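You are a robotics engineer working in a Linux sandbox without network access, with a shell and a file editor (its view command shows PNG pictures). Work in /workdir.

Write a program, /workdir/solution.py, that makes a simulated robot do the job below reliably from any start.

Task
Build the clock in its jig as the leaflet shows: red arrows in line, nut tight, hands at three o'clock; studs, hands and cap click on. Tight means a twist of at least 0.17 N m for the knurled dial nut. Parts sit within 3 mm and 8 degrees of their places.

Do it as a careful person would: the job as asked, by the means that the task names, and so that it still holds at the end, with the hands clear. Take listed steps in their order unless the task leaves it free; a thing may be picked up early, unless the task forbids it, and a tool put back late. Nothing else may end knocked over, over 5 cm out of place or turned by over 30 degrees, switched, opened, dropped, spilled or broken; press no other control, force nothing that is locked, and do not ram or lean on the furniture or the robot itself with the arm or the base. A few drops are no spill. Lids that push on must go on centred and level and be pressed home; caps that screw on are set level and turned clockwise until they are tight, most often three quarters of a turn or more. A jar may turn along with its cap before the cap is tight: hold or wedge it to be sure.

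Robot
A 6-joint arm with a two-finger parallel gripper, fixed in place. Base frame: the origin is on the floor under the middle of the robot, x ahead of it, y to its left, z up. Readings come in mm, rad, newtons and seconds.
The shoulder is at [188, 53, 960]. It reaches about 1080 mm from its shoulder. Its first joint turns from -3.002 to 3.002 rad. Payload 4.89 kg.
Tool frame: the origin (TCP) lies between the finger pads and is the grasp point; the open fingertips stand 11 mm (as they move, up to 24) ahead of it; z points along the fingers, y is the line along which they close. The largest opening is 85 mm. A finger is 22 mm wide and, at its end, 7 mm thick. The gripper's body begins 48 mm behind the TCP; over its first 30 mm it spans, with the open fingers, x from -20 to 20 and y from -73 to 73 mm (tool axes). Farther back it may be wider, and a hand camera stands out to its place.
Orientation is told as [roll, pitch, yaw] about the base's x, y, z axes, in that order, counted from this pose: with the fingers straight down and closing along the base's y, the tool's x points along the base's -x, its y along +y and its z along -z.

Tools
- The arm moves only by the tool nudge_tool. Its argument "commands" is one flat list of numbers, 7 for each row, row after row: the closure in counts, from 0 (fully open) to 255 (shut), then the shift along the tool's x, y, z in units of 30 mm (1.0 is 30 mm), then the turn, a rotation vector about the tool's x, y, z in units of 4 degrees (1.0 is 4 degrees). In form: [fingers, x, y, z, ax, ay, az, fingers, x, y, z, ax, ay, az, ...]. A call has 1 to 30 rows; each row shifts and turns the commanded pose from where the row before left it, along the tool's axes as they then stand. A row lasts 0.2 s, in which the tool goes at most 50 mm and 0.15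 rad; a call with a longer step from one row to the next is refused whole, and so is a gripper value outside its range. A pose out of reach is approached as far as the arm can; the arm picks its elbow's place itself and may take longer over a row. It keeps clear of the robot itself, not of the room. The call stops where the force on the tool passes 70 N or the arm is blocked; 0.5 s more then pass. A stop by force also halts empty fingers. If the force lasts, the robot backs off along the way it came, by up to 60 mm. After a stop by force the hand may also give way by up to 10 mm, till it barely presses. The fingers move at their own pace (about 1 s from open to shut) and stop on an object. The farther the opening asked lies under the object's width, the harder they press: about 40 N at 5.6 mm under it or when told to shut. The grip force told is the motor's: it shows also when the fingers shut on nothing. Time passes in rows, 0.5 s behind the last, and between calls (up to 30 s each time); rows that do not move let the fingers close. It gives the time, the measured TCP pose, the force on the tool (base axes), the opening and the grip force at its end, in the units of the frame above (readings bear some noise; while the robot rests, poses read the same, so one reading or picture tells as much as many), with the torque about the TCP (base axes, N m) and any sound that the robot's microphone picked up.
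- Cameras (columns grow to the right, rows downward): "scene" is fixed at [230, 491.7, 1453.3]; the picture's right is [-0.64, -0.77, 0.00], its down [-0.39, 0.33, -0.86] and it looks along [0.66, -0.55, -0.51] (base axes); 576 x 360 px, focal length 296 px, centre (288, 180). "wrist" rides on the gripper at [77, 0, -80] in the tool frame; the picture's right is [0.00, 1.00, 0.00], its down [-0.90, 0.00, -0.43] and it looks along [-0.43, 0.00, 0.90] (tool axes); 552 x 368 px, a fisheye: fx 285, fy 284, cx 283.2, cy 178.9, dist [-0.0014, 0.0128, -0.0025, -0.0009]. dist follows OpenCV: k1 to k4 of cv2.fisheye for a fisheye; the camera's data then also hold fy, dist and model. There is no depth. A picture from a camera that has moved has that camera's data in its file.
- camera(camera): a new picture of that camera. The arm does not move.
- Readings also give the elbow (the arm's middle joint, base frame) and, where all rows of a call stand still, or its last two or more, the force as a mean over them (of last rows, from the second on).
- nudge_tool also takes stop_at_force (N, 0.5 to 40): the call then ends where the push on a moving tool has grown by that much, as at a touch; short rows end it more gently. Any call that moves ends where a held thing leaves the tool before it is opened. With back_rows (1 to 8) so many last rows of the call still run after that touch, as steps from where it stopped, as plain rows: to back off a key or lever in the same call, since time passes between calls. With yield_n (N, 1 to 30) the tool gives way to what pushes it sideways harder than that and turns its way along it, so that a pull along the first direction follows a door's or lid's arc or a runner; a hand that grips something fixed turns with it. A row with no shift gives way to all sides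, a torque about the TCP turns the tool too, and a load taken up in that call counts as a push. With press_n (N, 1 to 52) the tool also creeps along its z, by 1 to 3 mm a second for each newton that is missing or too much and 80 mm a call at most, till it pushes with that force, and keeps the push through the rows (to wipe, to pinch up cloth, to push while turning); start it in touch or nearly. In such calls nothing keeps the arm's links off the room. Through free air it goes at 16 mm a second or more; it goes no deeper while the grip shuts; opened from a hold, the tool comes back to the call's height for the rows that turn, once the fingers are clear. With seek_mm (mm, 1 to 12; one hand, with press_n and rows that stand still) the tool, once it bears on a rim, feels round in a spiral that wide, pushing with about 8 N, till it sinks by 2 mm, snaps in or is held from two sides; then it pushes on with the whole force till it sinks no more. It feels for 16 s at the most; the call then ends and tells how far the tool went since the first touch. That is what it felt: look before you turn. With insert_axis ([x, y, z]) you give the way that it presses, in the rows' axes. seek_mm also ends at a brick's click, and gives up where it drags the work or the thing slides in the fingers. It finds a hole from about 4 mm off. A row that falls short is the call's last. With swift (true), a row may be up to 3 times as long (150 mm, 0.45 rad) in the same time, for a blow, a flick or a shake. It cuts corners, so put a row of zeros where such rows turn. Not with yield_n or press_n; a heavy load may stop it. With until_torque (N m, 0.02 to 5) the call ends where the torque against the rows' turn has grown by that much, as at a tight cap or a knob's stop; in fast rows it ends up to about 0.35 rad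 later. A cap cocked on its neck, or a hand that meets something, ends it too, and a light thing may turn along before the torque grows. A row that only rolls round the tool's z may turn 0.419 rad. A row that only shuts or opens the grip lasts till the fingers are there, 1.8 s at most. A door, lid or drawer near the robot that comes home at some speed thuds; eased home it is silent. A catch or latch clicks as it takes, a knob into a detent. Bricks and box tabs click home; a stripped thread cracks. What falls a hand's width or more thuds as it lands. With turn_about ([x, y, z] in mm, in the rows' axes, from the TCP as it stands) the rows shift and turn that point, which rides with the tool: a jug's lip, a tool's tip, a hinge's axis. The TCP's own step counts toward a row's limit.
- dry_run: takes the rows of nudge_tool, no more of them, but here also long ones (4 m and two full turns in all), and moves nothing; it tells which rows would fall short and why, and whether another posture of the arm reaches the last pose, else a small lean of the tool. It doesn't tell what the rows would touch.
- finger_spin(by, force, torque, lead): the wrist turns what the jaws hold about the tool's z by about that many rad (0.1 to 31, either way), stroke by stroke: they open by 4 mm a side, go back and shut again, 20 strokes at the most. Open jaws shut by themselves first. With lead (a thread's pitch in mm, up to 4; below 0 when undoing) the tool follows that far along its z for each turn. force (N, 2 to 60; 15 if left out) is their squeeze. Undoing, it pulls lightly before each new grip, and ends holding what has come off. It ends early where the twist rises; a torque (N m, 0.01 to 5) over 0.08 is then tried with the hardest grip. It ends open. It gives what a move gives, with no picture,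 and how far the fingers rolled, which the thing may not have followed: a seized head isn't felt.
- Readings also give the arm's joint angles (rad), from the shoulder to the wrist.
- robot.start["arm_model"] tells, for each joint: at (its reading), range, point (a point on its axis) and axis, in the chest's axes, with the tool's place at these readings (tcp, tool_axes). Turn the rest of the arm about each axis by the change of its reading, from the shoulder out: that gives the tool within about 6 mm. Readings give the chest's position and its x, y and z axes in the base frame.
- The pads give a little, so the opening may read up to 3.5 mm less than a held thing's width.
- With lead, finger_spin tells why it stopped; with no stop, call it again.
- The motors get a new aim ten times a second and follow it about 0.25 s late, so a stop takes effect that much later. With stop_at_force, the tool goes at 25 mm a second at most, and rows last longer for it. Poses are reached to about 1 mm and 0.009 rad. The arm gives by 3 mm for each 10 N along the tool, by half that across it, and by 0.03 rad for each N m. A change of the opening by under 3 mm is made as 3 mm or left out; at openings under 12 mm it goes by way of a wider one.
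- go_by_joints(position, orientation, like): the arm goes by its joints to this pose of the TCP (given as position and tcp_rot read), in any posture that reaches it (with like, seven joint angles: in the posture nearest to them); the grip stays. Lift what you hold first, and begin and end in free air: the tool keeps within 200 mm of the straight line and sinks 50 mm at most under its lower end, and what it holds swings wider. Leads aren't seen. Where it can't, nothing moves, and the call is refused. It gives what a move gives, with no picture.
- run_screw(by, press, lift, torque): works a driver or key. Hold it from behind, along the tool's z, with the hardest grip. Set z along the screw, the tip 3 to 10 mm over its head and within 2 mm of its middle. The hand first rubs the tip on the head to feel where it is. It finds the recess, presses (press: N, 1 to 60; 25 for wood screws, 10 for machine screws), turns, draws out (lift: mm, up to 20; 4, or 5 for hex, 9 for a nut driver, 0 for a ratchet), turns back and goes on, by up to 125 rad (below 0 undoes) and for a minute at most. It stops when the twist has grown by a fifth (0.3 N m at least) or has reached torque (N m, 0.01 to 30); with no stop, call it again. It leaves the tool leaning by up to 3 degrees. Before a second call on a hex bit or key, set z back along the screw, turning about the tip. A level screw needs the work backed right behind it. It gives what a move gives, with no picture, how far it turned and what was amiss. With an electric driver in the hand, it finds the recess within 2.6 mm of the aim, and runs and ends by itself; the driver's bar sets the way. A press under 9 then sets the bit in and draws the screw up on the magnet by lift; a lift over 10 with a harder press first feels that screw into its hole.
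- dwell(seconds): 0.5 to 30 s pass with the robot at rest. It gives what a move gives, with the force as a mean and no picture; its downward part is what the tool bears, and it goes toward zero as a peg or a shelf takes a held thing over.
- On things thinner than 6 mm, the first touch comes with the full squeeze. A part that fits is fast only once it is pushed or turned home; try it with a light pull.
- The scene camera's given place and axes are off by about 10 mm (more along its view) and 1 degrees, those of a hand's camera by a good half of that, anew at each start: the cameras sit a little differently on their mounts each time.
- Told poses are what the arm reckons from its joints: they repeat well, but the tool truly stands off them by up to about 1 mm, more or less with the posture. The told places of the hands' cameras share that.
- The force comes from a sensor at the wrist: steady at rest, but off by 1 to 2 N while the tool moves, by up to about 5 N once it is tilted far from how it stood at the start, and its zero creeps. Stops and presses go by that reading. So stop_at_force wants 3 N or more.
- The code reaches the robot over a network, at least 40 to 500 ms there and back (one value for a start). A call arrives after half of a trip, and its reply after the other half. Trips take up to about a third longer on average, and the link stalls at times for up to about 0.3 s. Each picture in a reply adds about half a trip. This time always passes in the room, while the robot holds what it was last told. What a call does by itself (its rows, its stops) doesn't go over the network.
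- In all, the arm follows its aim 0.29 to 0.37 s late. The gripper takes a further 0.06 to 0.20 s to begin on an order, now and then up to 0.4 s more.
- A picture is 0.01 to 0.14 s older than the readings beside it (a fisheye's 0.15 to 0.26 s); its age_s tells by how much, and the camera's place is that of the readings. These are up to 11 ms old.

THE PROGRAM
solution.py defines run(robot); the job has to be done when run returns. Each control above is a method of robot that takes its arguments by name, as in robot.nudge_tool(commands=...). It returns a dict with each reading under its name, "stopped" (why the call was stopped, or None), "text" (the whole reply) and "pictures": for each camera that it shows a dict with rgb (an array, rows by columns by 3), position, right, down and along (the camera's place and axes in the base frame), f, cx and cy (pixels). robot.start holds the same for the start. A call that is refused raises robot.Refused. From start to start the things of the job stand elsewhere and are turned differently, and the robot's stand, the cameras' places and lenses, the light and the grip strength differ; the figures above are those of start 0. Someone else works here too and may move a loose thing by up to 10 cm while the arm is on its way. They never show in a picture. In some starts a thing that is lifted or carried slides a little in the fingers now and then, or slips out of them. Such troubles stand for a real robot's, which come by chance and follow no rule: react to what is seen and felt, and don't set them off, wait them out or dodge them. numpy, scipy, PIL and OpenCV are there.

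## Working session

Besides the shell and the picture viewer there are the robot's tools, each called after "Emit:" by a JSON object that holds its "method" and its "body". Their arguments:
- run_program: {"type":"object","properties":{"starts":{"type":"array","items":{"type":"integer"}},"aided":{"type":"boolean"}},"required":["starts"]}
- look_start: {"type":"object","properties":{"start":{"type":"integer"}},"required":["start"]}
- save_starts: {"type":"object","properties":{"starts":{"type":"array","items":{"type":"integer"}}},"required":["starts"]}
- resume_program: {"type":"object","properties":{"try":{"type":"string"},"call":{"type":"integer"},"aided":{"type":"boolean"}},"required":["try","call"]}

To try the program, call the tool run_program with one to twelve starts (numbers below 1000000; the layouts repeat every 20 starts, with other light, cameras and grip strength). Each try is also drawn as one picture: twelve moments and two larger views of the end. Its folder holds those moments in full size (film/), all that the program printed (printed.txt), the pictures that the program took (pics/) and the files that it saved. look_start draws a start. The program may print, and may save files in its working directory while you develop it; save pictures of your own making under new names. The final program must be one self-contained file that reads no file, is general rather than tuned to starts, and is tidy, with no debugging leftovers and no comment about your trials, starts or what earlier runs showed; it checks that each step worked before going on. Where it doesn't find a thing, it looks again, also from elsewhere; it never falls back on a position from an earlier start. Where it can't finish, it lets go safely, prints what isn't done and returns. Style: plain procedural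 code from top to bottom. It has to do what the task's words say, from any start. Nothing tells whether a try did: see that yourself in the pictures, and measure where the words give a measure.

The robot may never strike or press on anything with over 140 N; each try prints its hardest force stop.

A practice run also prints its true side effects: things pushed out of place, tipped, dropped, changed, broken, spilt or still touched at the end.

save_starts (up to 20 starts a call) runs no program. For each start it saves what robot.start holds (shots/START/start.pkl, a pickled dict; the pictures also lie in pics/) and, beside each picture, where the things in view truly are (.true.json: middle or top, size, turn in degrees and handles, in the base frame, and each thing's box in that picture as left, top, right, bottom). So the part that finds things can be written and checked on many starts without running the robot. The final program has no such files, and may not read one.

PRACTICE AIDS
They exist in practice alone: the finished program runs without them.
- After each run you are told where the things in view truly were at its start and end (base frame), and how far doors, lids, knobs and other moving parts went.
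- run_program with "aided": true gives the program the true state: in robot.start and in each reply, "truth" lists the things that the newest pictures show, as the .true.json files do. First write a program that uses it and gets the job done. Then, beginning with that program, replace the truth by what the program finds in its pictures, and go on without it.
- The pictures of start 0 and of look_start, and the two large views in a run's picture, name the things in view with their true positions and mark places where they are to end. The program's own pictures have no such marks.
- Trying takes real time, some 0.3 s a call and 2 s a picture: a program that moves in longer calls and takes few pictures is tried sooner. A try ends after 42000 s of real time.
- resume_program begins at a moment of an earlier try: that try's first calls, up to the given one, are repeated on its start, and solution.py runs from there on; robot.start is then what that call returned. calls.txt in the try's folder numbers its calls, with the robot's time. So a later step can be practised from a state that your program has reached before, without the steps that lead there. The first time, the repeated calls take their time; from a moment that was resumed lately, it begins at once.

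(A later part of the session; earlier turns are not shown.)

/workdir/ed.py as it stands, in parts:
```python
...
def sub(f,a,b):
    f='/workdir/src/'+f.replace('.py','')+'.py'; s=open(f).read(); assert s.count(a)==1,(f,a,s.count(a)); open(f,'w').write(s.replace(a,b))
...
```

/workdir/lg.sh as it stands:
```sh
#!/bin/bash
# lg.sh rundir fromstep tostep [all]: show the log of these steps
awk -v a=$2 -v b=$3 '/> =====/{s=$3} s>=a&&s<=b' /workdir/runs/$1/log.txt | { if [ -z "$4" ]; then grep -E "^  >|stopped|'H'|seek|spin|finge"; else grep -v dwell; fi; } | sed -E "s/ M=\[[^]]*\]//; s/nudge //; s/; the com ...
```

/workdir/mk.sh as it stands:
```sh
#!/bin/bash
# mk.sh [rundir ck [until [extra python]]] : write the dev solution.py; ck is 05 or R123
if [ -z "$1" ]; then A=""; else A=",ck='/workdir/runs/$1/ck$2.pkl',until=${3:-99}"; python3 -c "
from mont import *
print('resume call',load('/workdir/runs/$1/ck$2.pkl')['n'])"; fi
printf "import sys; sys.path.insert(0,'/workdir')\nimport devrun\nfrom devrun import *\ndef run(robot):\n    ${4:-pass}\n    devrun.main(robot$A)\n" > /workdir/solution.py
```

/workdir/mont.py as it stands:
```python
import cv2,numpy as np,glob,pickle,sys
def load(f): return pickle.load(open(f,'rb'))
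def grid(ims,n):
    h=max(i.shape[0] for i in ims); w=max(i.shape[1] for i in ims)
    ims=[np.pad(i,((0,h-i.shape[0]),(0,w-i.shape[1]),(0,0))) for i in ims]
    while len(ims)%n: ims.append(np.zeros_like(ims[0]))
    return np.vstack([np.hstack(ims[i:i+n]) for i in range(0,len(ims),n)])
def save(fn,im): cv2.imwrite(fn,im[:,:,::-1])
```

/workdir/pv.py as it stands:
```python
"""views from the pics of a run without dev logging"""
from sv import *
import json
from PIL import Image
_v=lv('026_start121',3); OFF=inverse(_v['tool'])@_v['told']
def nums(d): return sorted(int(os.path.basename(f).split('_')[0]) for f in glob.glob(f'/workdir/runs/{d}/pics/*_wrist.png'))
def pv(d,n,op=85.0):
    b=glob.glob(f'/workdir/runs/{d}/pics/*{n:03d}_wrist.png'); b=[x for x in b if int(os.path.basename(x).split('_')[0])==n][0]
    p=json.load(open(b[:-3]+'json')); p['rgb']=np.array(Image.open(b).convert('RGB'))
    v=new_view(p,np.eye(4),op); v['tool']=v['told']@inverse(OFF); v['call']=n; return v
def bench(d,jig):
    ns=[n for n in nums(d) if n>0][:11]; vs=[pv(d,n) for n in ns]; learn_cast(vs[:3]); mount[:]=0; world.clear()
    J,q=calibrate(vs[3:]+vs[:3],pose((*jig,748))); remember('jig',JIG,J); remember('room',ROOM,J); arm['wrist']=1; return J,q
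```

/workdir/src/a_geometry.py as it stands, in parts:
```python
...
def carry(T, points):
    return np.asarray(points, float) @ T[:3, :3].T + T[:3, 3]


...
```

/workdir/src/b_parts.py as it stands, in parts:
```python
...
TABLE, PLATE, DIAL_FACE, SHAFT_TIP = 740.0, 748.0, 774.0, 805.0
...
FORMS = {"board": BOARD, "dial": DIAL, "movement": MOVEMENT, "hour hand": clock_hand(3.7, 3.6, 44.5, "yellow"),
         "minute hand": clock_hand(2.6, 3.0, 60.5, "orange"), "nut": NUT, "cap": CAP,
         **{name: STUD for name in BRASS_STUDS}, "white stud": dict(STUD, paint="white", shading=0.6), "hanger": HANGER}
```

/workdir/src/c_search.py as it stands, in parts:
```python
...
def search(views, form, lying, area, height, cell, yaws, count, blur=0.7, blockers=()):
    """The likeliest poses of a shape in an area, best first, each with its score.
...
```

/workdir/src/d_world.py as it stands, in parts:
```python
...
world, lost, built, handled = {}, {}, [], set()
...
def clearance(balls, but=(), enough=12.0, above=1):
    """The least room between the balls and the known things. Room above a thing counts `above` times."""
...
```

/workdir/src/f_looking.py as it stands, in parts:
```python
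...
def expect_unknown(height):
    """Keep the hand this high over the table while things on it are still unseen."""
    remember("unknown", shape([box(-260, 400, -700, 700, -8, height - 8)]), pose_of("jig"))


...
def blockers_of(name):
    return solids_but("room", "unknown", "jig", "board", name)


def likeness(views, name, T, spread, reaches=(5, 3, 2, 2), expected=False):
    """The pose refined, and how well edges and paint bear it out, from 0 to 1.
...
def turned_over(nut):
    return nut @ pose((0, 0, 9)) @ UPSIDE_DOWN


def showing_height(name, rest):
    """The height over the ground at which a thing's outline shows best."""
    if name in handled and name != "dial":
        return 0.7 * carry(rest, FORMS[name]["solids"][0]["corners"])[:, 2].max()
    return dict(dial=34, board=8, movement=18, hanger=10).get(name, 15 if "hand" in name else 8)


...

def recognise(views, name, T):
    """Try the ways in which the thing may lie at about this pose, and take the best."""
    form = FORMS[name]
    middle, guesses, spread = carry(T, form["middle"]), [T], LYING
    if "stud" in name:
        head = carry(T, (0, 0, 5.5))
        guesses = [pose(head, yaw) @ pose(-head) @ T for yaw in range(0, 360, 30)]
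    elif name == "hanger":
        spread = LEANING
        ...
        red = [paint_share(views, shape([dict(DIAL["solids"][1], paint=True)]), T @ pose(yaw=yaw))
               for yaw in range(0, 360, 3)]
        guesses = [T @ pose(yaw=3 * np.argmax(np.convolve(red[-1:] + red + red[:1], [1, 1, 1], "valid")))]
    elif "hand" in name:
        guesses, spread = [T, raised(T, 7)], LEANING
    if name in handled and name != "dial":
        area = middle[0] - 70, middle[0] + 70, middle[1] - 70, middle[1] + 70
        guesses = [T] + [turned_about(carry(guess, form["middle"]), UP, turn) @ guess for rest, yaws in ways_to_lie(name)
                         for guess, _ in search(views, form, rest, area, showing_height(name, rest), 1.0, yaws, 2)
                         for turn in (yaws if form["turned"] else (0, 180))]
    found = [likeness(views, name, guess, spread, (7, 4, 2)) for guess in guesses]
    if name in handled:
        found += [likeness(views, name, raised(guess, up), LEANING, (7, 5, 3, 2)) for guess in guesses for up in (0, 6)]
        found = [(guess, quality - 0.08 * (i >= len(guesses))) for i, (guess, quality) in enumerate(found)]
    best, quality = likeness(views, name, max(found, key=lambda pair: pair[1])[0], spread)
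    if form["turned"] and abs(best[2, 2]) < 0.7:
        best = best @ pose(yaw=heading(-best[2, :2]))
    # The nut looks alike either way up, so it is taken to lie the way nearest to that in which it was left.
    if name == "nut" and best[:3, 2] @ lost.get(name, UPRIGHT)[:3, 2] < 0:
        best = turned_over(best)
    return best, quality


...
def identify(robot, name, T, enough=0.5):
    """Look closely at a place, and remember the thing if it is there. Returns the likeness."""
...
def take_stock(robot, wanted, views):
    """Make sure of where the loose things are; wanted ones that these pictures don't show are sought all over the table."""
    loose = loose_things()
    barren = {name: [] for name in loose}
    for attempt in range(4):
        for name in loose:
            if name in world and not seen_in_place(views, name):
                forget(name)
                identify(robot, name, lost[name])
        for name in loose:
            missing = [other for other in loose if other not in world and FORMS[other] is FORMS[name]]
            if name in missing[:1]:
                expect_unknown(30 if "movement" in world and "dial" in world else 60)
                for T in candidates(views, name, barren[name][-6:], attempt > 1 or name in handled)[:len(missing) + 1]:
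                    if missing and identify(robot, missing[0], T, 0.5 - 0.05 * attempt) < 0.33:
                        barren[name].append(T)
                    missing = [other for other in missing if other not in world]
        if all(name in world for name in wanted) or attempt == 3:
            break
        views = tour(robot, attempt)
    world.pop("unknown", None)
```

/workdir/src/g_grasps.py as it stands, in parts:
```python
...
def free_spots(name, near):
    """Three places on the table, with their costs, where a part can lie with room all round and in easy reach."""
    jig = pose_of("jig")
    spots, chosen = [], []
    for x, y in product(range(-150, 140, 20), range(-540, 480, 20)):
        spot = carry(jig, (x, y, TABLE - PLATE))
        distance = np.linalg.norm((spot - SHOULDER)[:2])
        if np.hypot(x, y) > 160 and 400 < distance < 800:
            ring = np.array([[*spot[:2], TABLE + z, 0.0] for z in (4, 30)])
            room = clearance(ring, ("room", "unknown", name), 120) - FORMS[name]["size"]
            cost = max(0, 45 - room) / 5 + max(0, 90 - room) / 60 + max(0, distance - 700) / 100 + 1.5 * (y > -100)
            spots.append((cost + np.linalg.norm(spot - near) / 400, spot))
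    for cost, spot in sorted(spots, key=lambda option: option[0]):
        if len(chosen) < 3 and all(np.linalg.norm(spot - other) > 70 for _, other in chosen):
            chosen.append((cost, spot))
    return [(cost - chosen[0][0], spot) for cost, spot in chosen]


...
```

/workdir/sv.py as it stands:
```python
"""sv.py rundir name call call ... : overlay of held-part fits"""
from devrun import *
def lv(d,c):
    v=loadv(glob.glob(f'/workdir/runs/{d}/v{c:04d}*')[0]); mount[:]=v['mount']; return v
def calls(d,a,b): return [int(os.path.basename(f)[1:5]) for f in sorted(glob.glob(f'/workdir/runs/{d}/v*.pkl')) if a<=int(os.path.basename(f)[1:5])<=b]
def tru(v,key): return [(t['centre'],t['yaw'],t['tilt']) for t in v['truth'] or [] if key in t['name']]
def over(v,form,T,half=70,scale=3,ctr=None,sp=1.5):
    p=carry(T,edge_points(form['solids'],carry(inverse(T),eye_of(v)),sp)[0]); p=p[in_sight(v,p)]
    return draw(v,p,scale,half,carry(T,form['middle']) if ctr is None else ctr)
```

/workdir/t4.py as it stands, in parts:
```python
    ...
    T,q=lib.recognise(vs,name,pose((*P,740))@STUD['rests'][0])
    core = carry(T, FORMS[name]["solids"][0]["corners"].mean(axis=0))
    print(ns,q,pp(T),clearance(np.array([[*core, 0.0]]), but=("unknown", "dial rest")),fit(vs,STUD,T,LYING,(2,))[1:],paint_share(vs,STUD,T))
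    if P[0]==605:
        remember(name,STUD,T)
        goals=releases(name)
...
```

```bash
cd /workdir && cat ed.py && cp -r src src_v3 && python3 - <<'E'
from ed import *
f='src/f_looking.py'
sub(f,'''def recognise(views, name, T):''','''def can_lie(name, T):
    """False for a pose in the table, or in another thing."""
    corners = carry(T, FORMS[name]["solids"][0]["corners"])
    core = np.array([[*corners.mean(axis=0), 0.0]])
    return corners[:, 2].min() > TABLE - 2.5 and clearance(core, but=("unknown", "dial rest", name)) > -2


def recognise(views, name, T):''')
sub(f,'''                         for guess, _ in search(views, form, rest, area, showing_height(name, rest), 1.0, yaws, 2)
''','''                         for guess, _ in search(views, form, rest, area, showing_height(name, rest), 1.0, yaws, 2,
                                                blockers=blockers_of(name))
''')
sub(f,'''    best, quality = likeness(views, name, max(found, key=lambda pair: pair[1])[0], spread)
    if form''','''    best = max(found, key=lambda pair: pair[1] * can_lie(name, pair[0]))[0]
    best, quality = likeness(views, name, best, spread)
    if form''')
sub(f,'''        best = turned_over(best)
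    return best, quality
''','''        best = turned_over(best)
    return best, quality * can_lie(name, best)
''')
sub(f,'''    core = carry(T, FORMS[name]["solids"][0]["corners"].mean(axis=0))
    if clearance(np.array([[*core, 0.0]]), but=("unknown", "dial rest")) < -2:
        return 0.0
''','')
E
python3 t4.py
```

```text
import re
def sub(f,a,b):
    f='/workdir/src/'+f.replace('.py','')+'.py'; s=open(f).read(); assert s.count(a)==1,(f,a,s.count(a)); open(f,'w').write(s.replace(a,b))
def rep(f,name,new):
    """replace a top-level function (up to the next top-level statement)"""
    f='/workdir/src/'+f.replace('.py','')+'.py'; s=open(f).read()
    m=re.search(r'^def %s\(.*?(?=^[^\s]|\Z)'%name,s,re.S|re.M); assert m,(f,name)
    new=new.strip('\n'); tail='\n\n\n' if m.end()<len(s) else '\n'
    open(f,'w').write(s[:m.start()]+(new+tail if new else '')+s[m.end():])
(array([[   1.  ,   -0.  ,   -0.  ,  710.31],
       [   0.  ,    1.  ,    0.  , -200.17],
       [   0.  ,   -0.  ,    1.  ,  748.69],
       [   0.  ,    0.  ,    0.  ,    1.  ]]), np.float64(0.8265301197057184))
(762, 765, 768) 0.6014498993698457 [ 640.15 -200.07  784.75] [-180.    -0.1   -0. ] -3.6460726245409205 (np.float64(0.6188784969385348), np.float64(1.0)) 0.8112978514008979
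-1000.0 None
0.1587230271384925 3.6163756537065654
(991, 994, 997) 0.6171631500511319 [ 640.18 -200.14  784.61] [180.  -0.   0.] -3.788507850118549 (np.float64(0.6136283769938532), np.float64(1.0)) 0.8125555357685013
-1000.0 None
0.143404315633461 3.605664135682606
(1209, 1212, 1216) 0.6195591797390313 [ 640.12 -200.17  784.64] [-180.    0.   -0.] -3.762068421296476 (np.float64(0.6297853164599014), np.float64(1.0)) 0.8044706912937974
-1000.0 None
0.13875932436496896 3.606827450121342
(771, 775, 778) 0.36129714510965016 [ 569.39 -349.02  741.98] [ 180.    72.3 -154.9] -0.14480534916242505 (np.float64(0.3622482825735875), np.float64(1.0)) 0.7611100562981603Traceback (most recent call last):
  File "<stdin>", line 3, in <module>
  File "/workdir/ed.py", line 3, in sub
    f='/workdir/src/'+f.replace('.py','')+'.py'; s=open(f).read(); assert s.count(a)==1,(f,a,s.count(a)); open(f,'w').write(s.replace(a,b))
                                                   ~~~~^^^
FileNotFoundError: [Errno 2] No such file or directory: '/workdir/src/src/f_looking.py'
```

```bash
cd /workdir && python3 - <<'E'
from ed import *
f='f_looking'
sub(f,'''def recognise(views, name, T):''','''def can_lie(name, T):
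    """False for a pose in the table, or in another thing."""
    corners = carry(T, FORMS[name]["solids"][0]["corners"])
    core = np.array([[*corners.mean(axis=0), 0.0]])
    return corners[:, 2].min() > TABLE - 2.5 and clearance(core, but=("unknown", "dial rest", name)) > -2


def recognise(views, name, T):''')
sub(f,'''                         for guess, _ in search(views, form, rest, area, showing_height(name, rest), 1.0, yaws, 2)
''','''                         for guess, _ in search(views, form, rest, area, showing_height(name, rest), 1.0, yaws, 2,
                                                blockers=blockers_of(name))
''')
sub(f,'''    best, quality = likeness(views, name, max(found, key=lambda pair: pair[1])[0], spread)
    if form''','''    best = max(found, key=lambda pair: pair[1] * can_lie(name, pair[0]))[0]
    best, quality = likeness(views, name, best, spread)
    if form''')
sub(f,'''        best = turned_over(best)
    return best, quality
''','''        best = turned_over(best)
    return best, quality * can_lie(name, best)
''')
sub(f,'''    core = carry(T, FORMS[name]["solids"][0]["corners"].mean(axis=0))
    if clearance(np.array([[*core, 0.0]]), but=("unknown", "dial rest")) < -2:
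        return 0.0
''','')
E
python3 t4.py
```

```text
(array([[   1.  ,   -0.  ,   -0.  ,  710.31],
       [   0.  ,    1.  ,    0.  , -200.17],
       [   0.  ,   -0.  ,    1.  ,  748.69],
       [   0.  ,    0.  ,    0.  ,    1.  ]]), np.float64(0.8265301197057184))
(762, 765, 768) 0.5250785908854093 [ 604.84 -166.59  748.16] [  0.   90.  -83.4] 7.59956312428983 (np.float64(0.521911066438373), np.float64(1.0)) 0.879084306978176
-1000.0 None
4.0 1.3
(991, 994, 997) 0.5181580069801897 [ 605.02 -166.72  747.91] [  0.   90.  -83.4] 7.352082225849017 (np.float64(0.5150031310282539), np.float64(1.0)) 0.8674813306918397
-1000.0 None
4.0 1.3
(1209, 1212, 1216) 0.5456470060616677 [ 604.89 -166.73  747.88] [  0.   90.  -83.9] 7.321085800614469 (np.float64(0.5400224384316537), np.float64(1.0)) 0.8668502111519738
-1000.0 None
4.0 1.3
(771, 775, 778) 0.20386641158137592 [ 570.26 -346.63  746.88] [ 0.  90.  12.8] 6.221599756746059 (np.float64(0.20422215035582966), np.float64(1.0)) 0.6015971378426876
```

```bash
cd /workdir && ls runs | tr '\n' ' '; echo; for d in runs/0{22,23,24,25,26,27,28,29,30}*; do n=$(wc -l < $d/calls.txt 2>/dev/null); s=$(grep -c "left the tool" $d/calls.txt $d/printed.txt $d/log.txt 2>/dev/null | tr '\n' ' ' | sed "s#$d/##g"); echo "$d $n $s"; done; head -5 runs/030_start200/calls.txt; grep -h "left the tool\|slipped" runs/*/printed.txt | cut -c1-100
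```

```text
002_start10 003_start10 004_start20 004_start21 004_start22 004_start23 004_start24 004_start25 004_start26 004_start27 004_start28 004_start29 005_start30 005_start31 005_start32 005_start33 005_start34 005_start35 005_start36 005_start37 005_start38 005_start39 006_start10 006_start50 007_start10 008_start50 009_start50 010_start50 011_start50 012_start50 013_start50 014_start50 015_start50 016_start50 017_start50 018_start50 019_start60 019_start61 019_start62 019_start63 019_start64 019_start65 019_start66 019_start67 019_start68 019_start69 020_start70 020_start71 020_start72 020_start73 020_start74 020_start75 020_start76 020_start77 020_start78 020_start79 021_start82 021_start87 021_start93 021_start99 022_start110 023_start110 024_start110 025_start100 025_start102 025_start105 025_start114 026_start121 026_start123 026_start126 026_start127 027_start123 027_start126 028_start123 029_start123 030_start200 030_start203 030_start206 030_start207 
runs/022_start110 1091 calls.txt:0 printed.txt:0 log.txt:1 
runs/023_start110 427 calls.txt:0 printed.txt:0 log.txt:0 
runs/024_start110 580 calls.txt:0 printed.txt:1 log.txt:1 
runs/025_start100 727 calls.txt:0 printed.txt:2 log.txt:2 
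runs/025_start102 753 calls.txt:0 printed.txt:0 log.txt:0 
runs/025_start105 525 calls.txt:0 printed.txt:0 log.txt:1 
runs/025_start114 702 calls.txt:0 printed.txt:0 log.txt:0 
runs/026_start121 659 calls.txt:0 printed.txt:0 log.txt:0 
runs/026_start123 754 calls.txt:0 printed.txt:0 log.txt:0 
runs/026_start126 1751 calls.txt:0 printed.txt:2 log.txt:2 
runs/026_start127 719 calls.txt:0 printed.txt:0 log.txt:0 
runs/027_start123 391 calls.txt:0 printed.txt:0 log.txt:0 
runs/027_start126 1241 calls.txt:0 printed.txt:0 log.txt:1 
runs/028_start123 1373 calls.txt:0 printed.txt:0 log.txt:1 
runs/029_start123 1125 calls.txt:0 printed.txt:0 log.txt:0 
runs/030_start200 2146 calls.txt:0 printed.txt:2 
runs/030_start203 694 calls.txt:0 printed.txt:0 
runs/030_start206 796 calls.txt:0 printed.txt:0 
runs/030_start207 742 calls.txt:0 printed.txt:0 
1 2.6 s nudge_tool
2 3.8 s dwell
3 4.0 s camera
4 7.1 s nudge_tool
5 8.3 s dwell
hanger: the hanger has slipped out
nut: the arm was stopped on its way (stopped in row 7: the held thing left the tool; the commanded p
hanger: the arm was stopped as it rose (stopped in row 5: the held thing left the tool; the commande
hanger: the arm was stopped as it rose (stopped in row 5: the held thing left the tool; the commande
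white stud: the white stud has slipped out
white stud: the arm was stopped on its way (stopped in row 10: the held thing left the tool; the com
brass stud A: the arm was stopped as it rose (stopped in row 5: the held thing left the tool; the co
movement: the arm was stopped on its way (stopped in row 13: the held thing left the tool; the comma
brass stud C: the arm was stopped on its way (stopped in row 8: the held thing left the tool; the co
```

```bash
cd /workdir && python3 - <<'E'
from ed import *
f='f_looking'
sub(f,'''    chosen = []
    for T in (found[i][0] for i in np.argsort(merit)[::-1]):
        if all(np.linalg.norm(carry(T, form["middle"]) - carry(other, form["middle"])) > 10 for other in barren + chosen):
''','''    chosen, known = [], [thing["pose"] for thing in world.values() if thing["form"] is form]
    for T in (found[i][0] for i in np.argsort(merit)[::-1]):
        if all(np.linalg.norm(carry(T - other, form["middle"])) > 10 for other in barren + known + chosen):
''')
sub(f,'''identify(robot, missing[0], T, 0.5 - 0.05 * attempt) < 0.33:''','''identify(robot, missing[0], T, enough) < 0.33:''')
sub(f,'''                expect_unknown(30 if "movement" in world and "dial" in world else 60)
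''','''                expect_unknown(30 if "movement" in world and "dial" in world else 60)
                enough = max(0.35, 0.5 - 0.05 * (attempt + (name in handled)))
''')
E
cat > t5.py <<'E'
from pv import *
from mont import *
d='030_start206'
L=open(f'runs/{d}/calls.txt').read().split('\n')
ns=nums(d); print(len(ns))
print(bench(d,(710,-200)) if 0 else '')
ims=[]
for n in ns:
    v=pv(d,n)
    if v['tool'][2,3]<850 and n<420: print(n,np.round(v['tool'][:3,3]),eul(v['tool']),end=' | ')
E
python3 t5.py
```

```text
187

32 [ 822. -163.  839.] [  0.1  18.  -12.1] | 102 [ 797. -280.  829.] [-0.3 -4.2 88.2] | 105 [ 813. -306.  830.] [  0.2  -3.9 -22. ] | 109 [ 784. -312.  829.] [  -0.1   -3.6 -131.8] | 113 [ 785. -462.  806.] [   0.2   -3.9 -141.1] | 116 [ 818. -460.  807.] [  0.   -4.  -31.2] | 120 [ 805. -429.  807.] [-0.2 -4.  78.9] | 123 [ 802. -503.  804.] [-11.2   0.   74.8] | 127 [ 813. -534.  809.] [ -0.2 -15.8 -35.2] | 130 [ 779. -534.  803.] [  11.1    0.3 -145.8] | 134 [ 590. -224.  802.] [  -0.1   -3.8 -131.1] | 137 [ 622. -216.  802.] [  0.   -3.8 -21. ] | 141 [ 604. -188.  802.] [ 0.  -3.9 89.1] | 144 [ 635. -293.  802.] [ 0.1 -4.  81.3] | 148 [ 651. -323.  803.] [  0.2  -4.  -28.8] | 151 [ 616. -327.  802.] [  -0.1   -3.7 -138.9] | 154 [ 719. -323.  804.] [  -0.2   -3.8 -134.9] | 158 [ 751. -318.  804.] [  0.2  -3.9 -24.9] | 161 [ 729. -288.  804.] [  0.   -4.  105.6] | 165 [ 833. -149.  812.] [-0. -4. 98.] | 168 [ 856. -173.  812.] [  0.   -3.8 -12.2] | 171 [ 825. -186.  812.] [  -0.1   -3.8 -122.1] | 175 [ 734. -121.  812.] [  -0.1   -4.1 -118.4] | 178 [ 764. -106.  812.] [-0.1 -3.6 -8.5] | 181 [740. -83. 812.] [  0.   -3.8 101.6] | 185 [823. -99. 812.] [  0.   -3.8 101.6] | 188 [ 848. -122.  812.] [ 0.  -3.9 -8.6] | 191 [ 817. -137.  812.] [   0.1   -3.7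 -118.7] | 195 [ 826. -400.  810.] [  -0.1   -3.8 -136.2] | 198 [ 859. -395.  809.] [  0.1  -3.8 -26.2] | 201 [ 843. -366.  810.] [ 0.  -3.9 83.8] | 206 [ 829. -123.  810.] [  0.1   0.4 -93.3] | 221 [ 593. -460.  805.] [  -0.3   -3.9 -149. ] | 224 [ 626. -462.  805.] [ -0.   -3.7 -39.4] | 227 [ 617. -431.  805.] [ 0.1 -4.1 70.7] | 232 [ 835. -169.  810.] [ -0.    0.2 -79.9] | 245 [ 635. -401.  805.] [   0.1   -3.9 -143.4] | 248 [ 669. -400.  805.] [ -0.2  -3.7 -33.5] | 252 [ 656. -369.  805.] [ 0.1 -3.5 76.3] | 256 [ 745. -108.  811.] [ -0.1  29.9 -95. ] | 269 [ 591. -560.  804.] [  -0.1   -3.8 -155.1] | 273 [ 623. -566.  804.] [  0.2  -3.9 -45. ] | 276 [ 618. -533.  804.] [-0.1 -3.9 65. ] | 280 [ 795. -301.  802.] [  0.2   0.1 -66.5] | 287 [ 796. -300.  813.] [  0.1   0.1 -66.9] | 290 [ 761. -149.  812.] [  0.2  -0.5 -90.1] | 293 [ 761. -148.  796.] [  0.4  -1.  -90.5] | 296 [ 760. -148.  793.] [  0.3  -1.  -90.5] | 299 [ 761. -149.  792.] [  0.2  -0.7 -90.1] | 308 [ 766. -166.  838.] [  0.3  -3.9 -72. ] | 311 [ 773. -135.  838.] [ 0.  -4.  47.8] | 315 [ 840. -402.  822.] [  0.2   0.2 -69.1] | 325 [ 766. -167.  835.] [ -0.2  -4.1 -71.8] | 328 [ 774. -135.  837.] [-0.  -4.2 47.9] | 338 [ 614. -424.  803.] [-0.1 -4.1 70.8] | 341 [ 623. -457.  805.] [  0.2  -3.8 -38.9] | 344 [ 589. -454.  805.] [  -0.2   -3.8 -149. ] | 347 [ 650. -442.  806.] [  -0.2   -3.7 -145.4] | 351 [ 684. -442.  806.] [ -0.2  -3.8 -35.3] | 354 [ 672. -411.  806.] [-0.3 -3.9 74.6] | 357 [ 838. -366.  810.] [ 0.1 -3.8 83.2] | 360 [ 854. -396.  810.] [  0.2  -3.9 -26.4] | 363 [ 821. -401.  809.] [  -0.3   -3.8 -136.6] | 368 [ 836. -362.  809.] [  0.    5.7 -94.4] | 374 [ 837. -362.  820.] [  0.2   5.3 -94.9] | 380 [ 767. -150.  833.] [ 0.3 30.   0.4] | 383 [ 767. -150.  830.] [ 0.1 30.5  0.3] | 392 [ 795.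 -134.  817.] [-0.  -3.9 48.3] | 395 [ 788. -169.  817.] [  0.4  -3.7 -71.9] | 
```

```bash
cd /workdir && cat > t5.py <<'E'
from pv import *
from mont import *
d='030_start206'
ims=[]
for n in (195,198,315,335,357,368):
    if n not in nums(d): continue
    im=pv(d,n)['rgb'].copy(); cv2.putText(im,str(n),(10,30),0,1,(255,0,0),2); ims.append(im)
save('v/a.png',grid(ims,3))
E
python3 t5.py; sed -n 312,324p runs/030_start206/calls.txt | tr '\n' ';'
```

```text
312 602.8 s nudge_tool;313 603.9 s dwell;314 603.9 s camera;315 608.4 s nudge_tool;316 609.4 s dwell;317 609.5 s camera;318 613.9 s nudge_tool;319 615.0 s dwell;320 615.0 s camera;321 618.6 s nudge_tool;322 621.2 s nudge_tool;323 622.3 s dwell;324 622.3 s camera;
```

View /workdir/v/a.png

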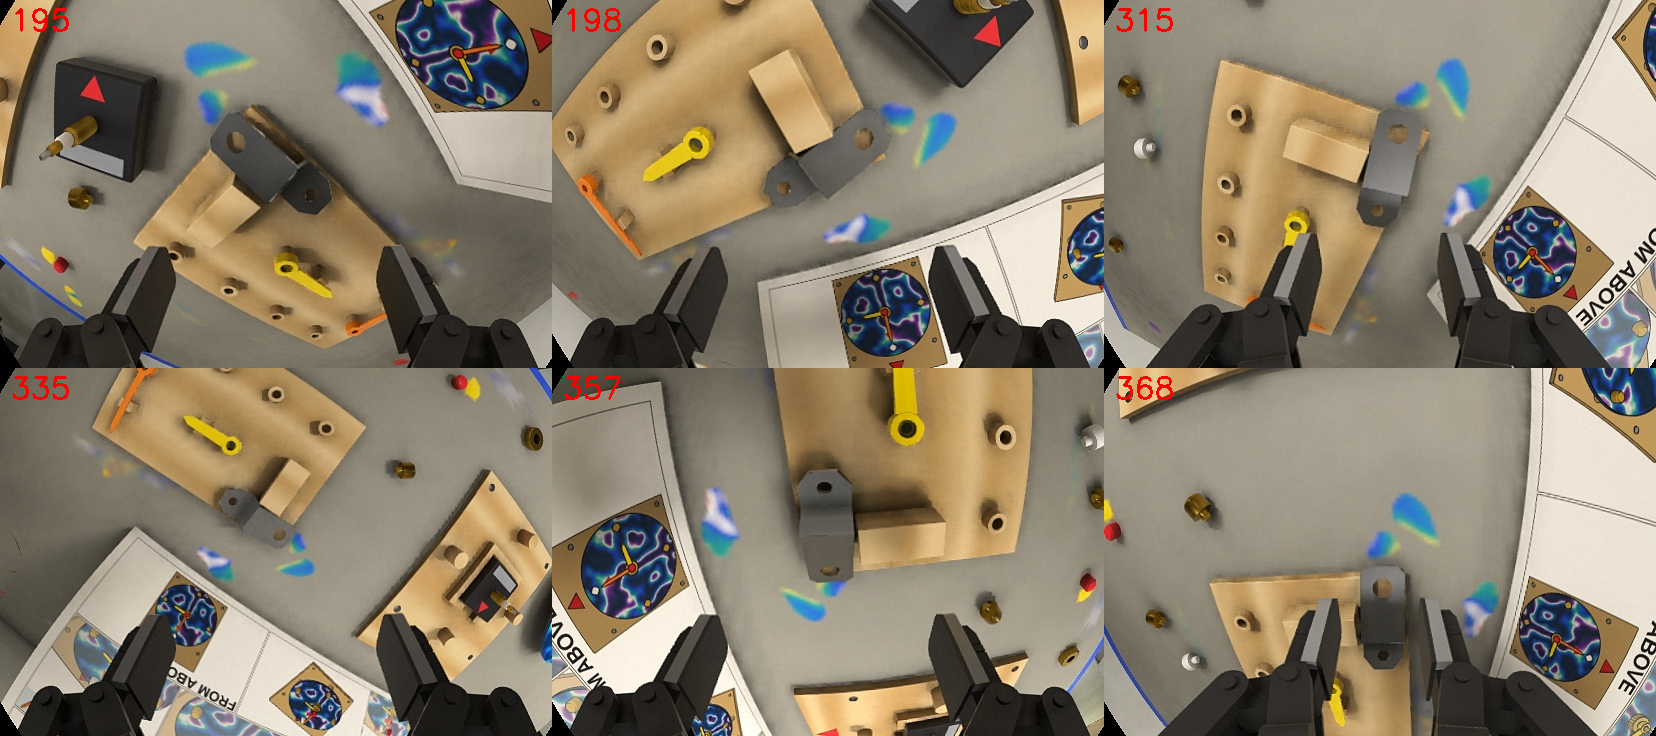

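```bash
cd /workdir && python3 t4.py | tail -3 && ./mk.sh && cat solution.py
```

```text
-1000.0 None
4.0 1.3
(771, 775, 778) 0.20386641158137592 [ 570.26 -346.63  746.88] [ 0.  90.  12.8] 6.221599756746059 (np.float64(0.20422215035582966), np.float64(1.0)) 0.6015971378426876
import sys; sys.path.insert(0,'/workdir')
import devrun
from devrun import *
def run(robot):
    pass
    devrun.main(robot)
```

Emit:
{"method": "run_program", "body": {"starts": [200,201,202,204,205,208]}}

```text
start 200: the program ran to its end; ended at 1545 s after 696 calls; force stops 0; side effects: none; picture: runs/031_start200/film.png
truly, at the start (base frame, mm): clock movement middle [561.0, -322.0, 768.0], turned -19.0 degrees; clock hanger middle [564.0, -187.0, 745.0], turned 133.0 degrees; poured dial middle [635.0, 55.0, 771.0], turned -40.0 degrees; knurled dial nut middle [658.0, -465.0, 744.0], turned 8.0 degrees; twelve stud middle [716.0, -192.0, 755.0], turned -138.0 degrees; hour stud middle [838.0, -597.0, 747.0], turned 72.0 degrees; hour stud middle [615.0, -433.0, 747.0], turned 71.0 degrees; hour stud middle [662.0, -592.0, 747.0], turned 128.0 degrees; short hour hand middle [779.0, -451.0, 759.0], turned -95.0 degrees; long minute hand middle [782.0, -528.0, 759.0], turned -95.0 degrees; centre cap middle [697.0, -324.0, 745.0], turned -40.0 degrees
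truly, at the end (base frame, mm): poured dial middle [709.0, -200.0, 771.0], turned -89.0 degrees; knurled dial nut middle [710.0, -200.0, 778.0], turned 24.0 degrees; twelve stud middle [779.0, -199.0, 777.0], turned 115.0 degrees; hour stud middle [710.0, -270.0, 777.0], turned -123.0 degrees; hour stud middle [709.0, -130.0, 777.0], turned 60.0 degrees; hour stud middle [639.0, -201.0, 777.0], turned -131.0 degrees; short hour hand middle [710.0, -219.0, 789.0], turned -89.0 degrees; long minute hand middle [737.0, -200.0, 796.0], turned -90.0 degrees; centre cap middle [710.0, -200.0, 805.0], turned 22.0 degrees; clock leaflet middle [956.0, -299.0, 873.0], turned -89.0 degrees; dial rest middle [635.0, 55.0, 754.0], turned -65.0 degrees; clock parts board middle [769.0, -457.0, 753.0], turned -95.0 degrees
calls 696 wall 1186

start 201: the program ran to its end; ended at 1504 s after 747 calls; force stops 0; side effects: none; picture: runs/031_start201/film.png
truly, at the start (base frame, mm): clock movement middle [760.0, -594.0, 768.0], turned -70.0 degrees; clock hanger middle [541.0, -78.0, 745.0], turned -89.0 degrees; poured dial middle [607.0, 122.0, 771.0], turned -35.0 degrees; knurled dial nut middle [485.0, -372.0, 744.0], turned -44.0 degrees; twelve stud middle [596.0, -408.0, 747.0], turned -139.0 degrees; hour stud middle [705.0, -100.0, 755.0], turned -102.0 degrees; hour stud middle [805.0, -453.0, 747.0], turned 22.0 degrees; hour stud middle [575.0, -354.0, 747.0], turned 137.0 degrees; short hour hand middle [711.0, -385.0, 759.0], turned -89.0 degrees; centre cap middle [795.0, -331.0, 745.0], turned -49.0 degrees; clock parts board middle [701.0, -392.0, 753.0], turned -89.0 degrees
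truly, at the end (base frame, mm): poured dial middle [661.0, -100.0, 771.0], turned -90.0 degrees; knurled dial nut middle [661.0, -101.0, 778.0], turned -19.0 degrees; twelve stud middle [731.0, -101.0, 777.0], turned -169.0 degrees; hour stud middle [661.0, -30.0, 777.0], turned 101.0 degrees; hour stud middle [660.0, -170.0, 777.0], turned -122.0 degrees; hour stud middle [591.0, -100.0, 777.0], turned -131.0 degrees; short hour hand middle [660.0, -119.0, 789.0], turned -90.0 degrees; long minute hand middle [687.0, -101.0, 796.0], turned -91.0 degrees; centre cap middle [661.0, -101.0, 805.0], turned -49.0 degrees; dial rest middle [607.0, 122.0, 754.0], turned -60.0 degrees; clock leaflet middle [976.0, -102.0, 873.0], turned -86.0 degrees; clock parts board middle [701.0, -392.0, 753.0], turned -89.0 degrees
calls 747 wall 1199

start 202: the program ran to its end; ended at 1494 s after 718 calls; force stops 0; side effects: none; picture: runs/031_start202/film.png
truly, at the start (base frame, mm): clock movement middle [415.0, -221.0, 768.0], turned 162.0 degrees; clock hanger middle [454.0, -463.0, 745.0], turned 25.0 degrees; poured dial middle [514.0, 147.0, 771.0], turned -78.0 degrees; knurled dial nut middle [398.0, -431.0, 744.0], turned 0.0 degrees; twelve stud middle [610.0, -237.0, 755.0], turned -26.0 degrees; hour stud middle [546.0, -452.0, 755.0], turned 38.0 degrees; hour stud middle [623.0, -282.0, 747.0], turned 150.0 degrees; hour stud middle [687.0, -450.0, 747.0], turned 38.0 degrees; short hour hand middle [598.0, -447.0, 759.0], turned -90.0 degrees; long minute hand middle [607.0, -523.0, 759.0], turned -90.0 degrees; centre cap middle [455.0, -366.0, 745.0], turned 20.0 degrees; clock leaflet middle [814.0, -132.0, 873.0], turned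 -93.0 degrees; dial rest middle [514.0, 147.0, 754.0], turned -103.0 degrees
truly, at the end (base frame, mm): poured dial middle [561.0, -149.0, 771.0], turned -91.0 degrees; knurled dial nut middle [560.0, -150.0, 778.0], turned 9.0 degrees; twelve stud middle [631.0, -151.0, 777.0], turned -67.0 degrees; hour stud middle [559.0, -219.0, 777.0], turned -155.0 degrees; hour stud middle [491.0, -148.0, 777.0], turned -140.0 degrees; hour stud middle [562.0, -79.0, 777.0], turned 60.0 degrees; short hour hand middle [560.0, -168.0, 789.0], turned -91.0 degrees; long minute hand middle [587.0, -150.0, 796.0], turned -91.0 degrees; centre cap middle [560.0, -150.0, 805.0], turned 60.0 degrees; clock leaflet middle [814.0, -132.0, 873.0], turned -93.0 degrees; dial rest middle [514.0, 147.0, 754.0], turned -103.0 degrees; clock parts board middle [588.0, -453.0, 753.0], turned -90.0 degrees
movement: the arm was stopped as it rose (stopped in row 5: the held thing left the tool; the commanded pose is now the measured one)
calls 718 wall 1204

start 204: the program ran to its end; ended at 1517 s after 653 calls; force stops 0; side effects: none; picture: runs/031_start204/film.png
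truly, at the start (base frame, mm): clock movement middle [511.0, -461.0, 768.0], turned 24.0 degrees; clock hanger middle [571.0, -373.0, 745.0], turned 47.0 degrees; poured dial middle [611.0, 129.0, 771.0], turned -77.0 degrees; knurled dial nut middle [765.0, -262.0, 744.0], turned -157.0 degrees; twelve stud middle [740.0, -542.0, 747.0], turned -178.0 degrees; hour stud middle [610.0, -307.0, 747.0], turned 100.0 degrees; hour stud middle [518.0, -270.0, 747.0], turned -112.0 degrees; hour stud middle [648.0, -499.0, 747.0], turned -24.0 degrees; short hour hand middle [745.0, -398.0, 759.0], turned -79.0 degrees; long minute hand middle [768.0, -471.0, 759.0], turned -79.0 degrees; centre cap middle [564.0, -307.0, 745.0], turned -155.0 degrees
truly, at the end (base frame, mm): poured dial middle [661.0, -100.0, 771.0], turned -91.0 degrees; knurled dial nut middle [660.0, -100.0, 778.0], turned -147.0 degrees; twelve stud middle [731.0, -101.0, 777.0], turned -71.0 degrees; hour stud middle [591.0, -99.0, 777.0], turned -129.0 degrees; hour stud middle [662.0, -30.0, 777.0], turned 50.0 degrees; hour stud middle [660.0, -170.0, 777.0], turned -166.0 degrees; short hour hand middle [660.0, -119.0, 789.0], turned -91.0 degrees; long minute hand middle [687.0, -101.0, 796.0], turned -91.0 degrees; centre cap middle [660.0, -100.0, 805.0], turned -155.0 degrees; dial rest middle [611.0, 129.0, 754.0], turned -102.0 degrees; clock leaflet middle [975.0, -178.0, 873.0], turned -87.0 degrees; clock parts board middle [737.0, -406.0, 753.0], turned -79.0 degrees
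calls 653 wall 1148

start 205: the program ran to its end; ended at 1750 s after 793 calls; force stops 0; side effects: none; picture: runs/031_start205/film.png
truly, at the start (base frame, mm): clock movement middle [767.0, -68.0, 768.0], turned 96.0 degrees; clock hanger middle [467.0, -304.0, 749.0], turned -166.0 degrees; poured dial middle [483.0, 153.0, 771.0], turned -52.0 degrees; knurled dial nut middle [447.0, -321.0, 744.0], turned 38.0 degrees; twelve stud middle [620.0, -492.0, 747.0], turned 85.0 degrees; hour stud middle [649.0, 73.0, 747.0], turned 43.0 degrees; hour stud middle [471.0, -411.0, 747.0], turned -159.0 degrees; short hour hand middle [626.0, -315.0, 759.0], turned -119.0 degrees; long minute hand middle [596.0, -386.0, 759.0], turned -119.0 degrees; centre cap middle [418.0, -70.0, 745.0], turned -95.0 degrees
truly, at the end (base frame, mm): poured dial middle [610.0, -50.0, 771.0], turned -90.0 degrees; knurled dial nut middle [610.0, -50.0, 778.0], turned 67.0 degrees; twelve stud middle [680.0, -50.0, 777.0], turned -71.0 degrees; hour stud middle [540.0, -49.0, 777.0], turned -131.0 degrees; hour stud middle [610.0, 20.0, 777.0], turned 49.0 degrees; hour stud middle [610.0, -120.0, 777.0], turned -121.0 degrees; short hour hand middle [610.0, -68.0, 789.0], turned -90.0 degrees; long minute hand middle [637.0, -50.0, 796.0], turned -90.0 degrees; centre cap middle [610.0, -50.0, 805.0], turned -95.0 degrees; dial rest middle [483.0, 153.0, 754.0], turned -77.0 degrees; clock leaflet middle [912.0, -40.0, 873.0], turned -91.0 degrees; clock parts board middle [614.0, -315.0, 753.0], turned -119.0 degrees
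dial: the fingers closed to 10.0 mm on the dial
dial: the fingers closed to 10.0 mm on the dial
calls 793 wall 1303

start 208: the program ran to its end; ended at 1872 s after 789 calls; force stops 0; side effects: none; picture: runs/031_start208/film.png
truly, at the start (base frame, mm): clock movement middle [557.0, -130.0, 768.0], turned 140.0 degrees; clock hanger middle [619.0, -400.0, 745.0], turned -24.0 degrees; poured dial middle [704.0, 254.0, 771.0], turned -40.0 degrees; knurled dial nut middle [576.0, -291.0, 744.0], turned 99.0 degrees; twelve stud middle [673.0, -316.0, 747.0], turned -133.0 degrees; hour stud middle [516.0, -242.0, 747.0], turned -174.0 degrees; hour stud middle [659.0, -88.0, 755.0], turned 157.0 degrees; hour stud middle [594.0, -310.0, 747.0], turned -42.0 degrees; short hour hand middle [820.0, -364.0, 759.0], turned -106.0 degrees; long minute hand middle [808.0, -439.0, 759.0], turned -106.0 degrees; centre cap middle [748.0, -188.0, 746.0], turned -178.0 degrees
truly, at the end (base frame, mm): poured dial middle [710.0, -51.0, 771.0], turned -91.0 degrees; knurled dial nut middle [711.0, -50.0, 778.0], turned 106.0 degrees; twelve stud middle [780.0, -52.0, 777.0], turned -80.0 degrees; hour stud middle [712.0, 19.0, 777.0], turned -84.0 degrees; hour stud middle [709.0, -121.0, 777.0], turned -29.0 degrees; hour stud middle [640.0, -50.0, 777.0], turned -140.0 degrees; short hour hand middle [710.0, -69.0, 789.0], turned -91.0 degrees; long minute hand middle [737.0, -51.0, 796.0], turned -91.0 degrees; centre cap middle [711.0, -50.0, 805.0], turned -179.0 degrees; clock leaflet middle [996.0, -9.0, 873.0], turned -89.0 degrees; dial rest middle [704.0, 254.0, 754.0], turned -65.0 degrees; clock parts board middle [808.0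, -367.0, 753.0], turned -106.0 degrees
calls 789 wall 1390
```

```bash
cd /workdir && ./lg.sh 031_start205 4 4 all | cut -c1-190 | head -90
```

```text
 > ===== 4 seat_part dial 372
 > sits_right dial False [483.33 152.99 768.49] [-0.1 -0.1 38.2]
 > best_rim_grasp (1, 235, -1, np.float64(5.124405044176797))
#267 542.5 {'rows': 2} p=[724.0, -556.3, 912.8] F=[-0.25, 0.16, 0.17] w=23.5/0.0 
#268 547.6 {'rows': 21} p=[489.6, 35.4, 844.0] F=[-1.14, 1.97, 0.33] w=24.0/0.0 
#269 550.6 {saf: 6, 'rows': 5} p=[489.9, 35.1, 794.4] F=[-1.3, 1.3, 1.0] w=24.0/0.1 
 > sight_again dial q=0.72 moved [0.16 0.87 0.1] 0.1 -> [483.49 153.86 768.59] [-0.1 -0. 38.3]
#272 553.5 {'rows': 1} p=[489.9, 35.1, 793.5] F=[-0.9, 1.1, 1.2] w=24.0/0.0 
#273 556.1 {saf: 4, 'rows': 8} p=[488.2, 71.5, 775.8] F=[-1.2, 1.0, 0.9] w=23.5/0.1 
#274 559.4 {'rows': 12} p=[488.4, 75.3, 800.3] F=[-0.9, 1.4, -0.3] w=24.0/0.1 
#275 561.1 {'rows': 2} p=[488.2, 75.4, 801.9] F=[-1.17, 1.46, 3.43] w=10.0/38.8 
#276 563.2 {'rows': 2} p=[488.1, 75.8, 801.4] F=[-1.39, 1.4, 1.67] w=18.1/0.4 
#277 565.2 {'rows': 5} p=[490.2, 38.6, 817.1] F=[-0.9, 1.9, 0.1] w=18.1/0.1 
 > RECOVER 277
#279 569.4 {saf: 15, 'rows': 10} p=[490.5, 39.1, 866.6] F=[-0.5, 1.5, -0.2] w=18.1/0.0 
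#280 571.5 {'rows': 2} p=[490.4, 39.1, 866.7] F=[-1.31, 1.59, 0.07] w=84.8/0.1 
#281 575.3 {'rows': 14} p=[621.3, -34.7, 837.4] F=[-0.34, -0.08, 0.11] w=84.8/0.1 
#284 582.0 {'rows': 20} p=[618.7, -67.5, 837.4] F=[0.09, 0.07, 0.39] w=84.8/0.0 
 > track jig q=0.77 [610.31 -50.11 749.14] [0. -0. 0.]
 > track movement q=0.75 [610.61 -50.69 748.15] [-0. 0.2 -0.]
#287 589.9 {'rows': 22} p=[268.0, -663.9, 866.7] F=[0.9, -2.26, -0.49] w=84.8/0.1 
#290 596.2 {'rows': 18} p=[274.4, -683.9, 871.2] F=[0.56, -1.18, 0.02] w=84.8/0.1 
#293 602.5 {'rows': 18} p=[267.7, -663.8, 864.6] F=[0.95, -2.3, -0.39] w=84.8/0.1 
 > recognise dial q=0.00 [278.98 -705.78 767.94] [-0. 0. -1.4]
#296 606.6 {'rows': 4} p=[262.3, -689.5, 852.3] F=[1.76, -2.83, 0.37] w=84.8/0.0 
#299 614.6 {'rows': 26} p=[268.8, -707.1, 863.9] F=[1.26, -2.79, -0.48] w=84.8/0.0 
#302 622.8 {'rows': 27} p=[263.1, -689.1, 852.2] F=[2.06, -2.69, -0.35] w=84.8/0.0 
 > recognise dial q=0.00 [281.03 -749.72 767.93] [-0. 0. -0.4]
#305 630.5 {'rows': 22} p=[500.4, -582.0, 913.9] F=[-0.28, 0.34, 0.32] w=84.8/0.0 
#308 634.8 {'rows': 8} p=[502.9, -400.5, 914.6] F=[-0.26, 0.38, 0.27] w=84.8/0.0 
#311 639.1 {'rows': 8} p=[506.2, -217.0, 914.8] F=[-0.58, 0.45, 0.23] w=84.8/0.1 
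#314 643.4 {'rows': 8} p=[505.3, -10.0, 914.1] F=[-0.18, 0.13, -0.08] w=84.8/0.0 
#317 647.9 {'rows': 9} p=[503.7, 217.0, 914.0] F=[-0.05, -0.25, -0.43] w=84.8/0.1 
#320 652.5 {'rows': 10} p=[754.4, 215.3, 913.7] F=[0.16, -0.65, 0.01] w=84.8/0.1 
#323 657.2 {'rows': 10} p=[755.5, -50.5, 913.4] F=[-0.3, -0.56, 0.49] w=84.8/0.2 
#326 661.5 {'rows': 8} p=[755.3, -234.7, 912.9] F=[-0.36, -0.35, 0.11] w=84.8/0.1 
#329 665.6 {'rows': 7} p=[754.6, -407.2, 912.4] F=[-0.19, 0.29, 0.23] w=84.8/0.0 
#332 669.8 {'rows': 7} p=[725.6, -556.2, 911.5] F=[-0.07, 0.21, 0.23] w=84.8/0.0 
#335 680.1 {'rows': 30} p=[497.6, 107.2, 876.5] F=[-0.5, 0.1, -0.1] w=84.8/0.1 
#336 681.9 {'rows': 4} p=[482.4, 151.4, 874.5] F=[-0.22, 0.56, 0.06] w=84.8/0.1 
#339 688.2 {'rows': 18} p=[482.7, 153.3, 872.3] F=[-0.12, 0.0, 0.18] w=84.8/0.2 
#342 694.5 {'rows': 18} p=[482.8, 153.6, 873.2] F=[0.01, -0.51, 0.22] w=84.8/0.0 
 > recognise dial q=0.81 [483.35 153.8 768.34] [-0.1 -0. 38.5]
 > sits_right dial False [483.35 153.8 768.34] [-0.1 -0. 38.5]
 > best_rim_grasp (1, 235, -1, np.float64(5.83519940686233))
#345 699.6 {'rows': 2} p=[482.8, 153.6, 873.2] F=[0.06, -0.52, 0.19] w=24.3/0.1 
#346 704.1 {'rows': 18} p=[490.8, 36.6, 842.5] F=[-1.25, 2.21, 0.3] w=24.3/0.1 
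#347 707.1 {saf: 6, 'rows': 5} p=[491.2, 36.4, 792.3] F=[-1.6, 1.7, 1.6] w=24.3/0.0 
 > sight_again dial q=0.73 moved [0.21 1.19 0.19] 0.0 -> [483.56 154.99 768.53] [-0.1 -0. 38.5]
#350 711.4 {saf: 4, 'rows': 8} p=[488.5, 72.8, 775.4] F=[-1.4, 1.0, 1.6] w=24.3/0.0 
#351 714.7 {'rows': 12} p=[488.9, 76.8, 800.2] F=[-1.8, 1.4, 0.2] w=24.3/0.0 
#352 716.7 {'rows': 2} p=[488.6, 77.1, 801.8] F=[-1.71, 1.8, 4.19] w=10.0/39.0 
#353 718.8 {'rows': 2} p=[488.7, 77.1, 801.5] F=[-1.27, 1.96, 1.66] w=18.1/0.4 
#354 720.8 {'rows': 5} p=[490.8, 40.9, 817.9] F=[-1.7, 2.0, 0.3] w=18.1/0.0 
 > RECOVER 354
#356 725.0 {saf: 15, 'rows': 10} p=[490.4, 41.3, 867.1] F=[-1.8, 1.7, 0.5] w=18.1/0.0 
#357 727.4 {'rows': 2} p=[490.4, 41.2, 867.0] F=[-1.88, 1.74, 0.47] w=85.3/0.1 
#358 731.1 {'rows': 14} p=[622.3, -34.8, 836.4] F=[-0.49, 0.33, 0.55] w=85.3/0.0 
#361 737.8 {'rows': 20} p=[619.5, -67.9, 836.4] F=[-0.4, -0.01, 0.16] w=85.3/0.1 
 > track jig q=0.79 [610.19 -49.84 749.12] [0. -0. 0.]
 > track movement q=0.75 [610.6 -50.44 748.03] [-0. 0.2 -0.]
#364 745.7 {'rows': 22} p=[269.9, -665.1, 860.5] F=[0.81, -2.07, -0.13] w=85.3/0.0 
#367 752.1 {'rows': 18} p=[274.3, -683.2, 870.9] F=[0.12, -0.91, 0.09] w=85.3/0.0 
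#370 758.4 {'rows': 18} p=[267.1, -663.1, 864.0] F=[0.89, -2.21, 0.09] w=85.3/0.0 
 > recognise dial q=0.00 [278.71 -705.01 767.86] [-0. 0. 0.7]
#373 762.4 {'rows': 4} p=[262.3, -689.0, 852.0] F=[1.88, -2.46, -0.03] w=85.3/0.1 
#376 770.5 {'rows': 26} p=[268.6, -706.4, 863.2] F=[1.2, -2.44, -0.43] w=85.3/0.0 
#379 778.7 {'rows': 27} p=[263.6, -688.8, 851.4] F=[1.23, -2.87, -0.32] w=85.3/0.1 
 > recognise dial q=0.00 [279.44 -750.6 768.03] [0. -0. -1.]
#382 786.4 {'rows': 22} p=[500.7, -580.8, 912.7] F=[-0.59, 0.09, 0.35] w=85.3/0.1 
#385 790.6 {'rows': 8} p=[501.8, -400.3, 913.9] F=[-0.55, 0.58, -0.07] w=85.3/0.2 
#388 795.0 {'rows': 8} p=[503.9, -217.1, 915.3] F=[-0.38, 0.44, 0.32] w=85.3/0.0 
#391 799.3 {'rows': 8} p=[505.7, -9.7, 913.0] F=[-0.27, -0.16, 0.14] w=85.3/0.0 
#394 803.8 {'rows': 9} p=[504.5, 217.8, 913.5] F=[-0.14, -0.19, -0.12] w=85.3/0.0 
#397 808.5 {'rows': 10} p=[755.6, 214.9, 913.2] F=[0.25, -0.59, 0.26] w=85.3/0.1 
#400 813.2 {'rows': 10} p=[755.9, -50.7, 912.9] F=[-0.27, -0.6, -0.03] w=85.3/0.0 
#403 817.5 {'rows': 8} p=[754.8, -234.9, 912.4] F=[-0.32, -0.22, 0.24] w=85.3/0.1 
#406 821.6 {'rows': 7} p=[753.5, -407.2, 911.9] F=[-0.66, -0.02, 0.43] w=85.3/0.0 
#409 825.7 {'rows': 7} p=[725.3, -557.2, 912.7] F=[-0.03, -0.24, 0.38] w=85.3/0.1 
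#412 836.1 {'rows': 30} p=[499.4, 108.7, 877.3] F=[0.3, -0.2, 0.4] w=85.3/0.0 
#413 837.8 {'rows': 4} p=[484.9, 152.1, 875.0] F=[-0.75, 0.02, 0.39] w=85.3/0.1 
#416 844.2 {'rows': 18} p=[482.4, 153.3, 873.0] F=[-0.3, 0.06, 0.4] w=85.3/0.1 
#419 850.5 {'rows': 18} p=[482.7, 153.7, 873.6] F=[-0.38, -0.16, 0.6] w=85.3/0.1 
 > recognise dial q=0.82 [483.62 152.2 768.33] [-0. -0.1 38.7]
 > sits_right dial False [483.62 152.2 768.33] [-0. -0.1 38.7]
 > best_rim_grasp (1, 235, -1, np.float64(5.762813602055303))
#422 855.5 {'rows': 2} p=[482.7, 153.7, 873.5] F=[-0.32, -0.42, 0.47] w=24.3/0.1 
#423 860.1 {'rows': 18} p=[491.1, 34.9, 842.8] F=[-1.53, 1.66, 0.74] w=24.3/0.2 
#424 863.0 {saf: 6, 'rows': 5} p=[491.1, 35.1, 792.8] F=[-1.2, 1.5, 0.7] w=24.3/0.0 
 > sight_again dial q=0.73 moved [0.11 1.12 -0.05] 0.2 -> [483.73 153.32 768.28] [-0.1 -0. 38.9]
```

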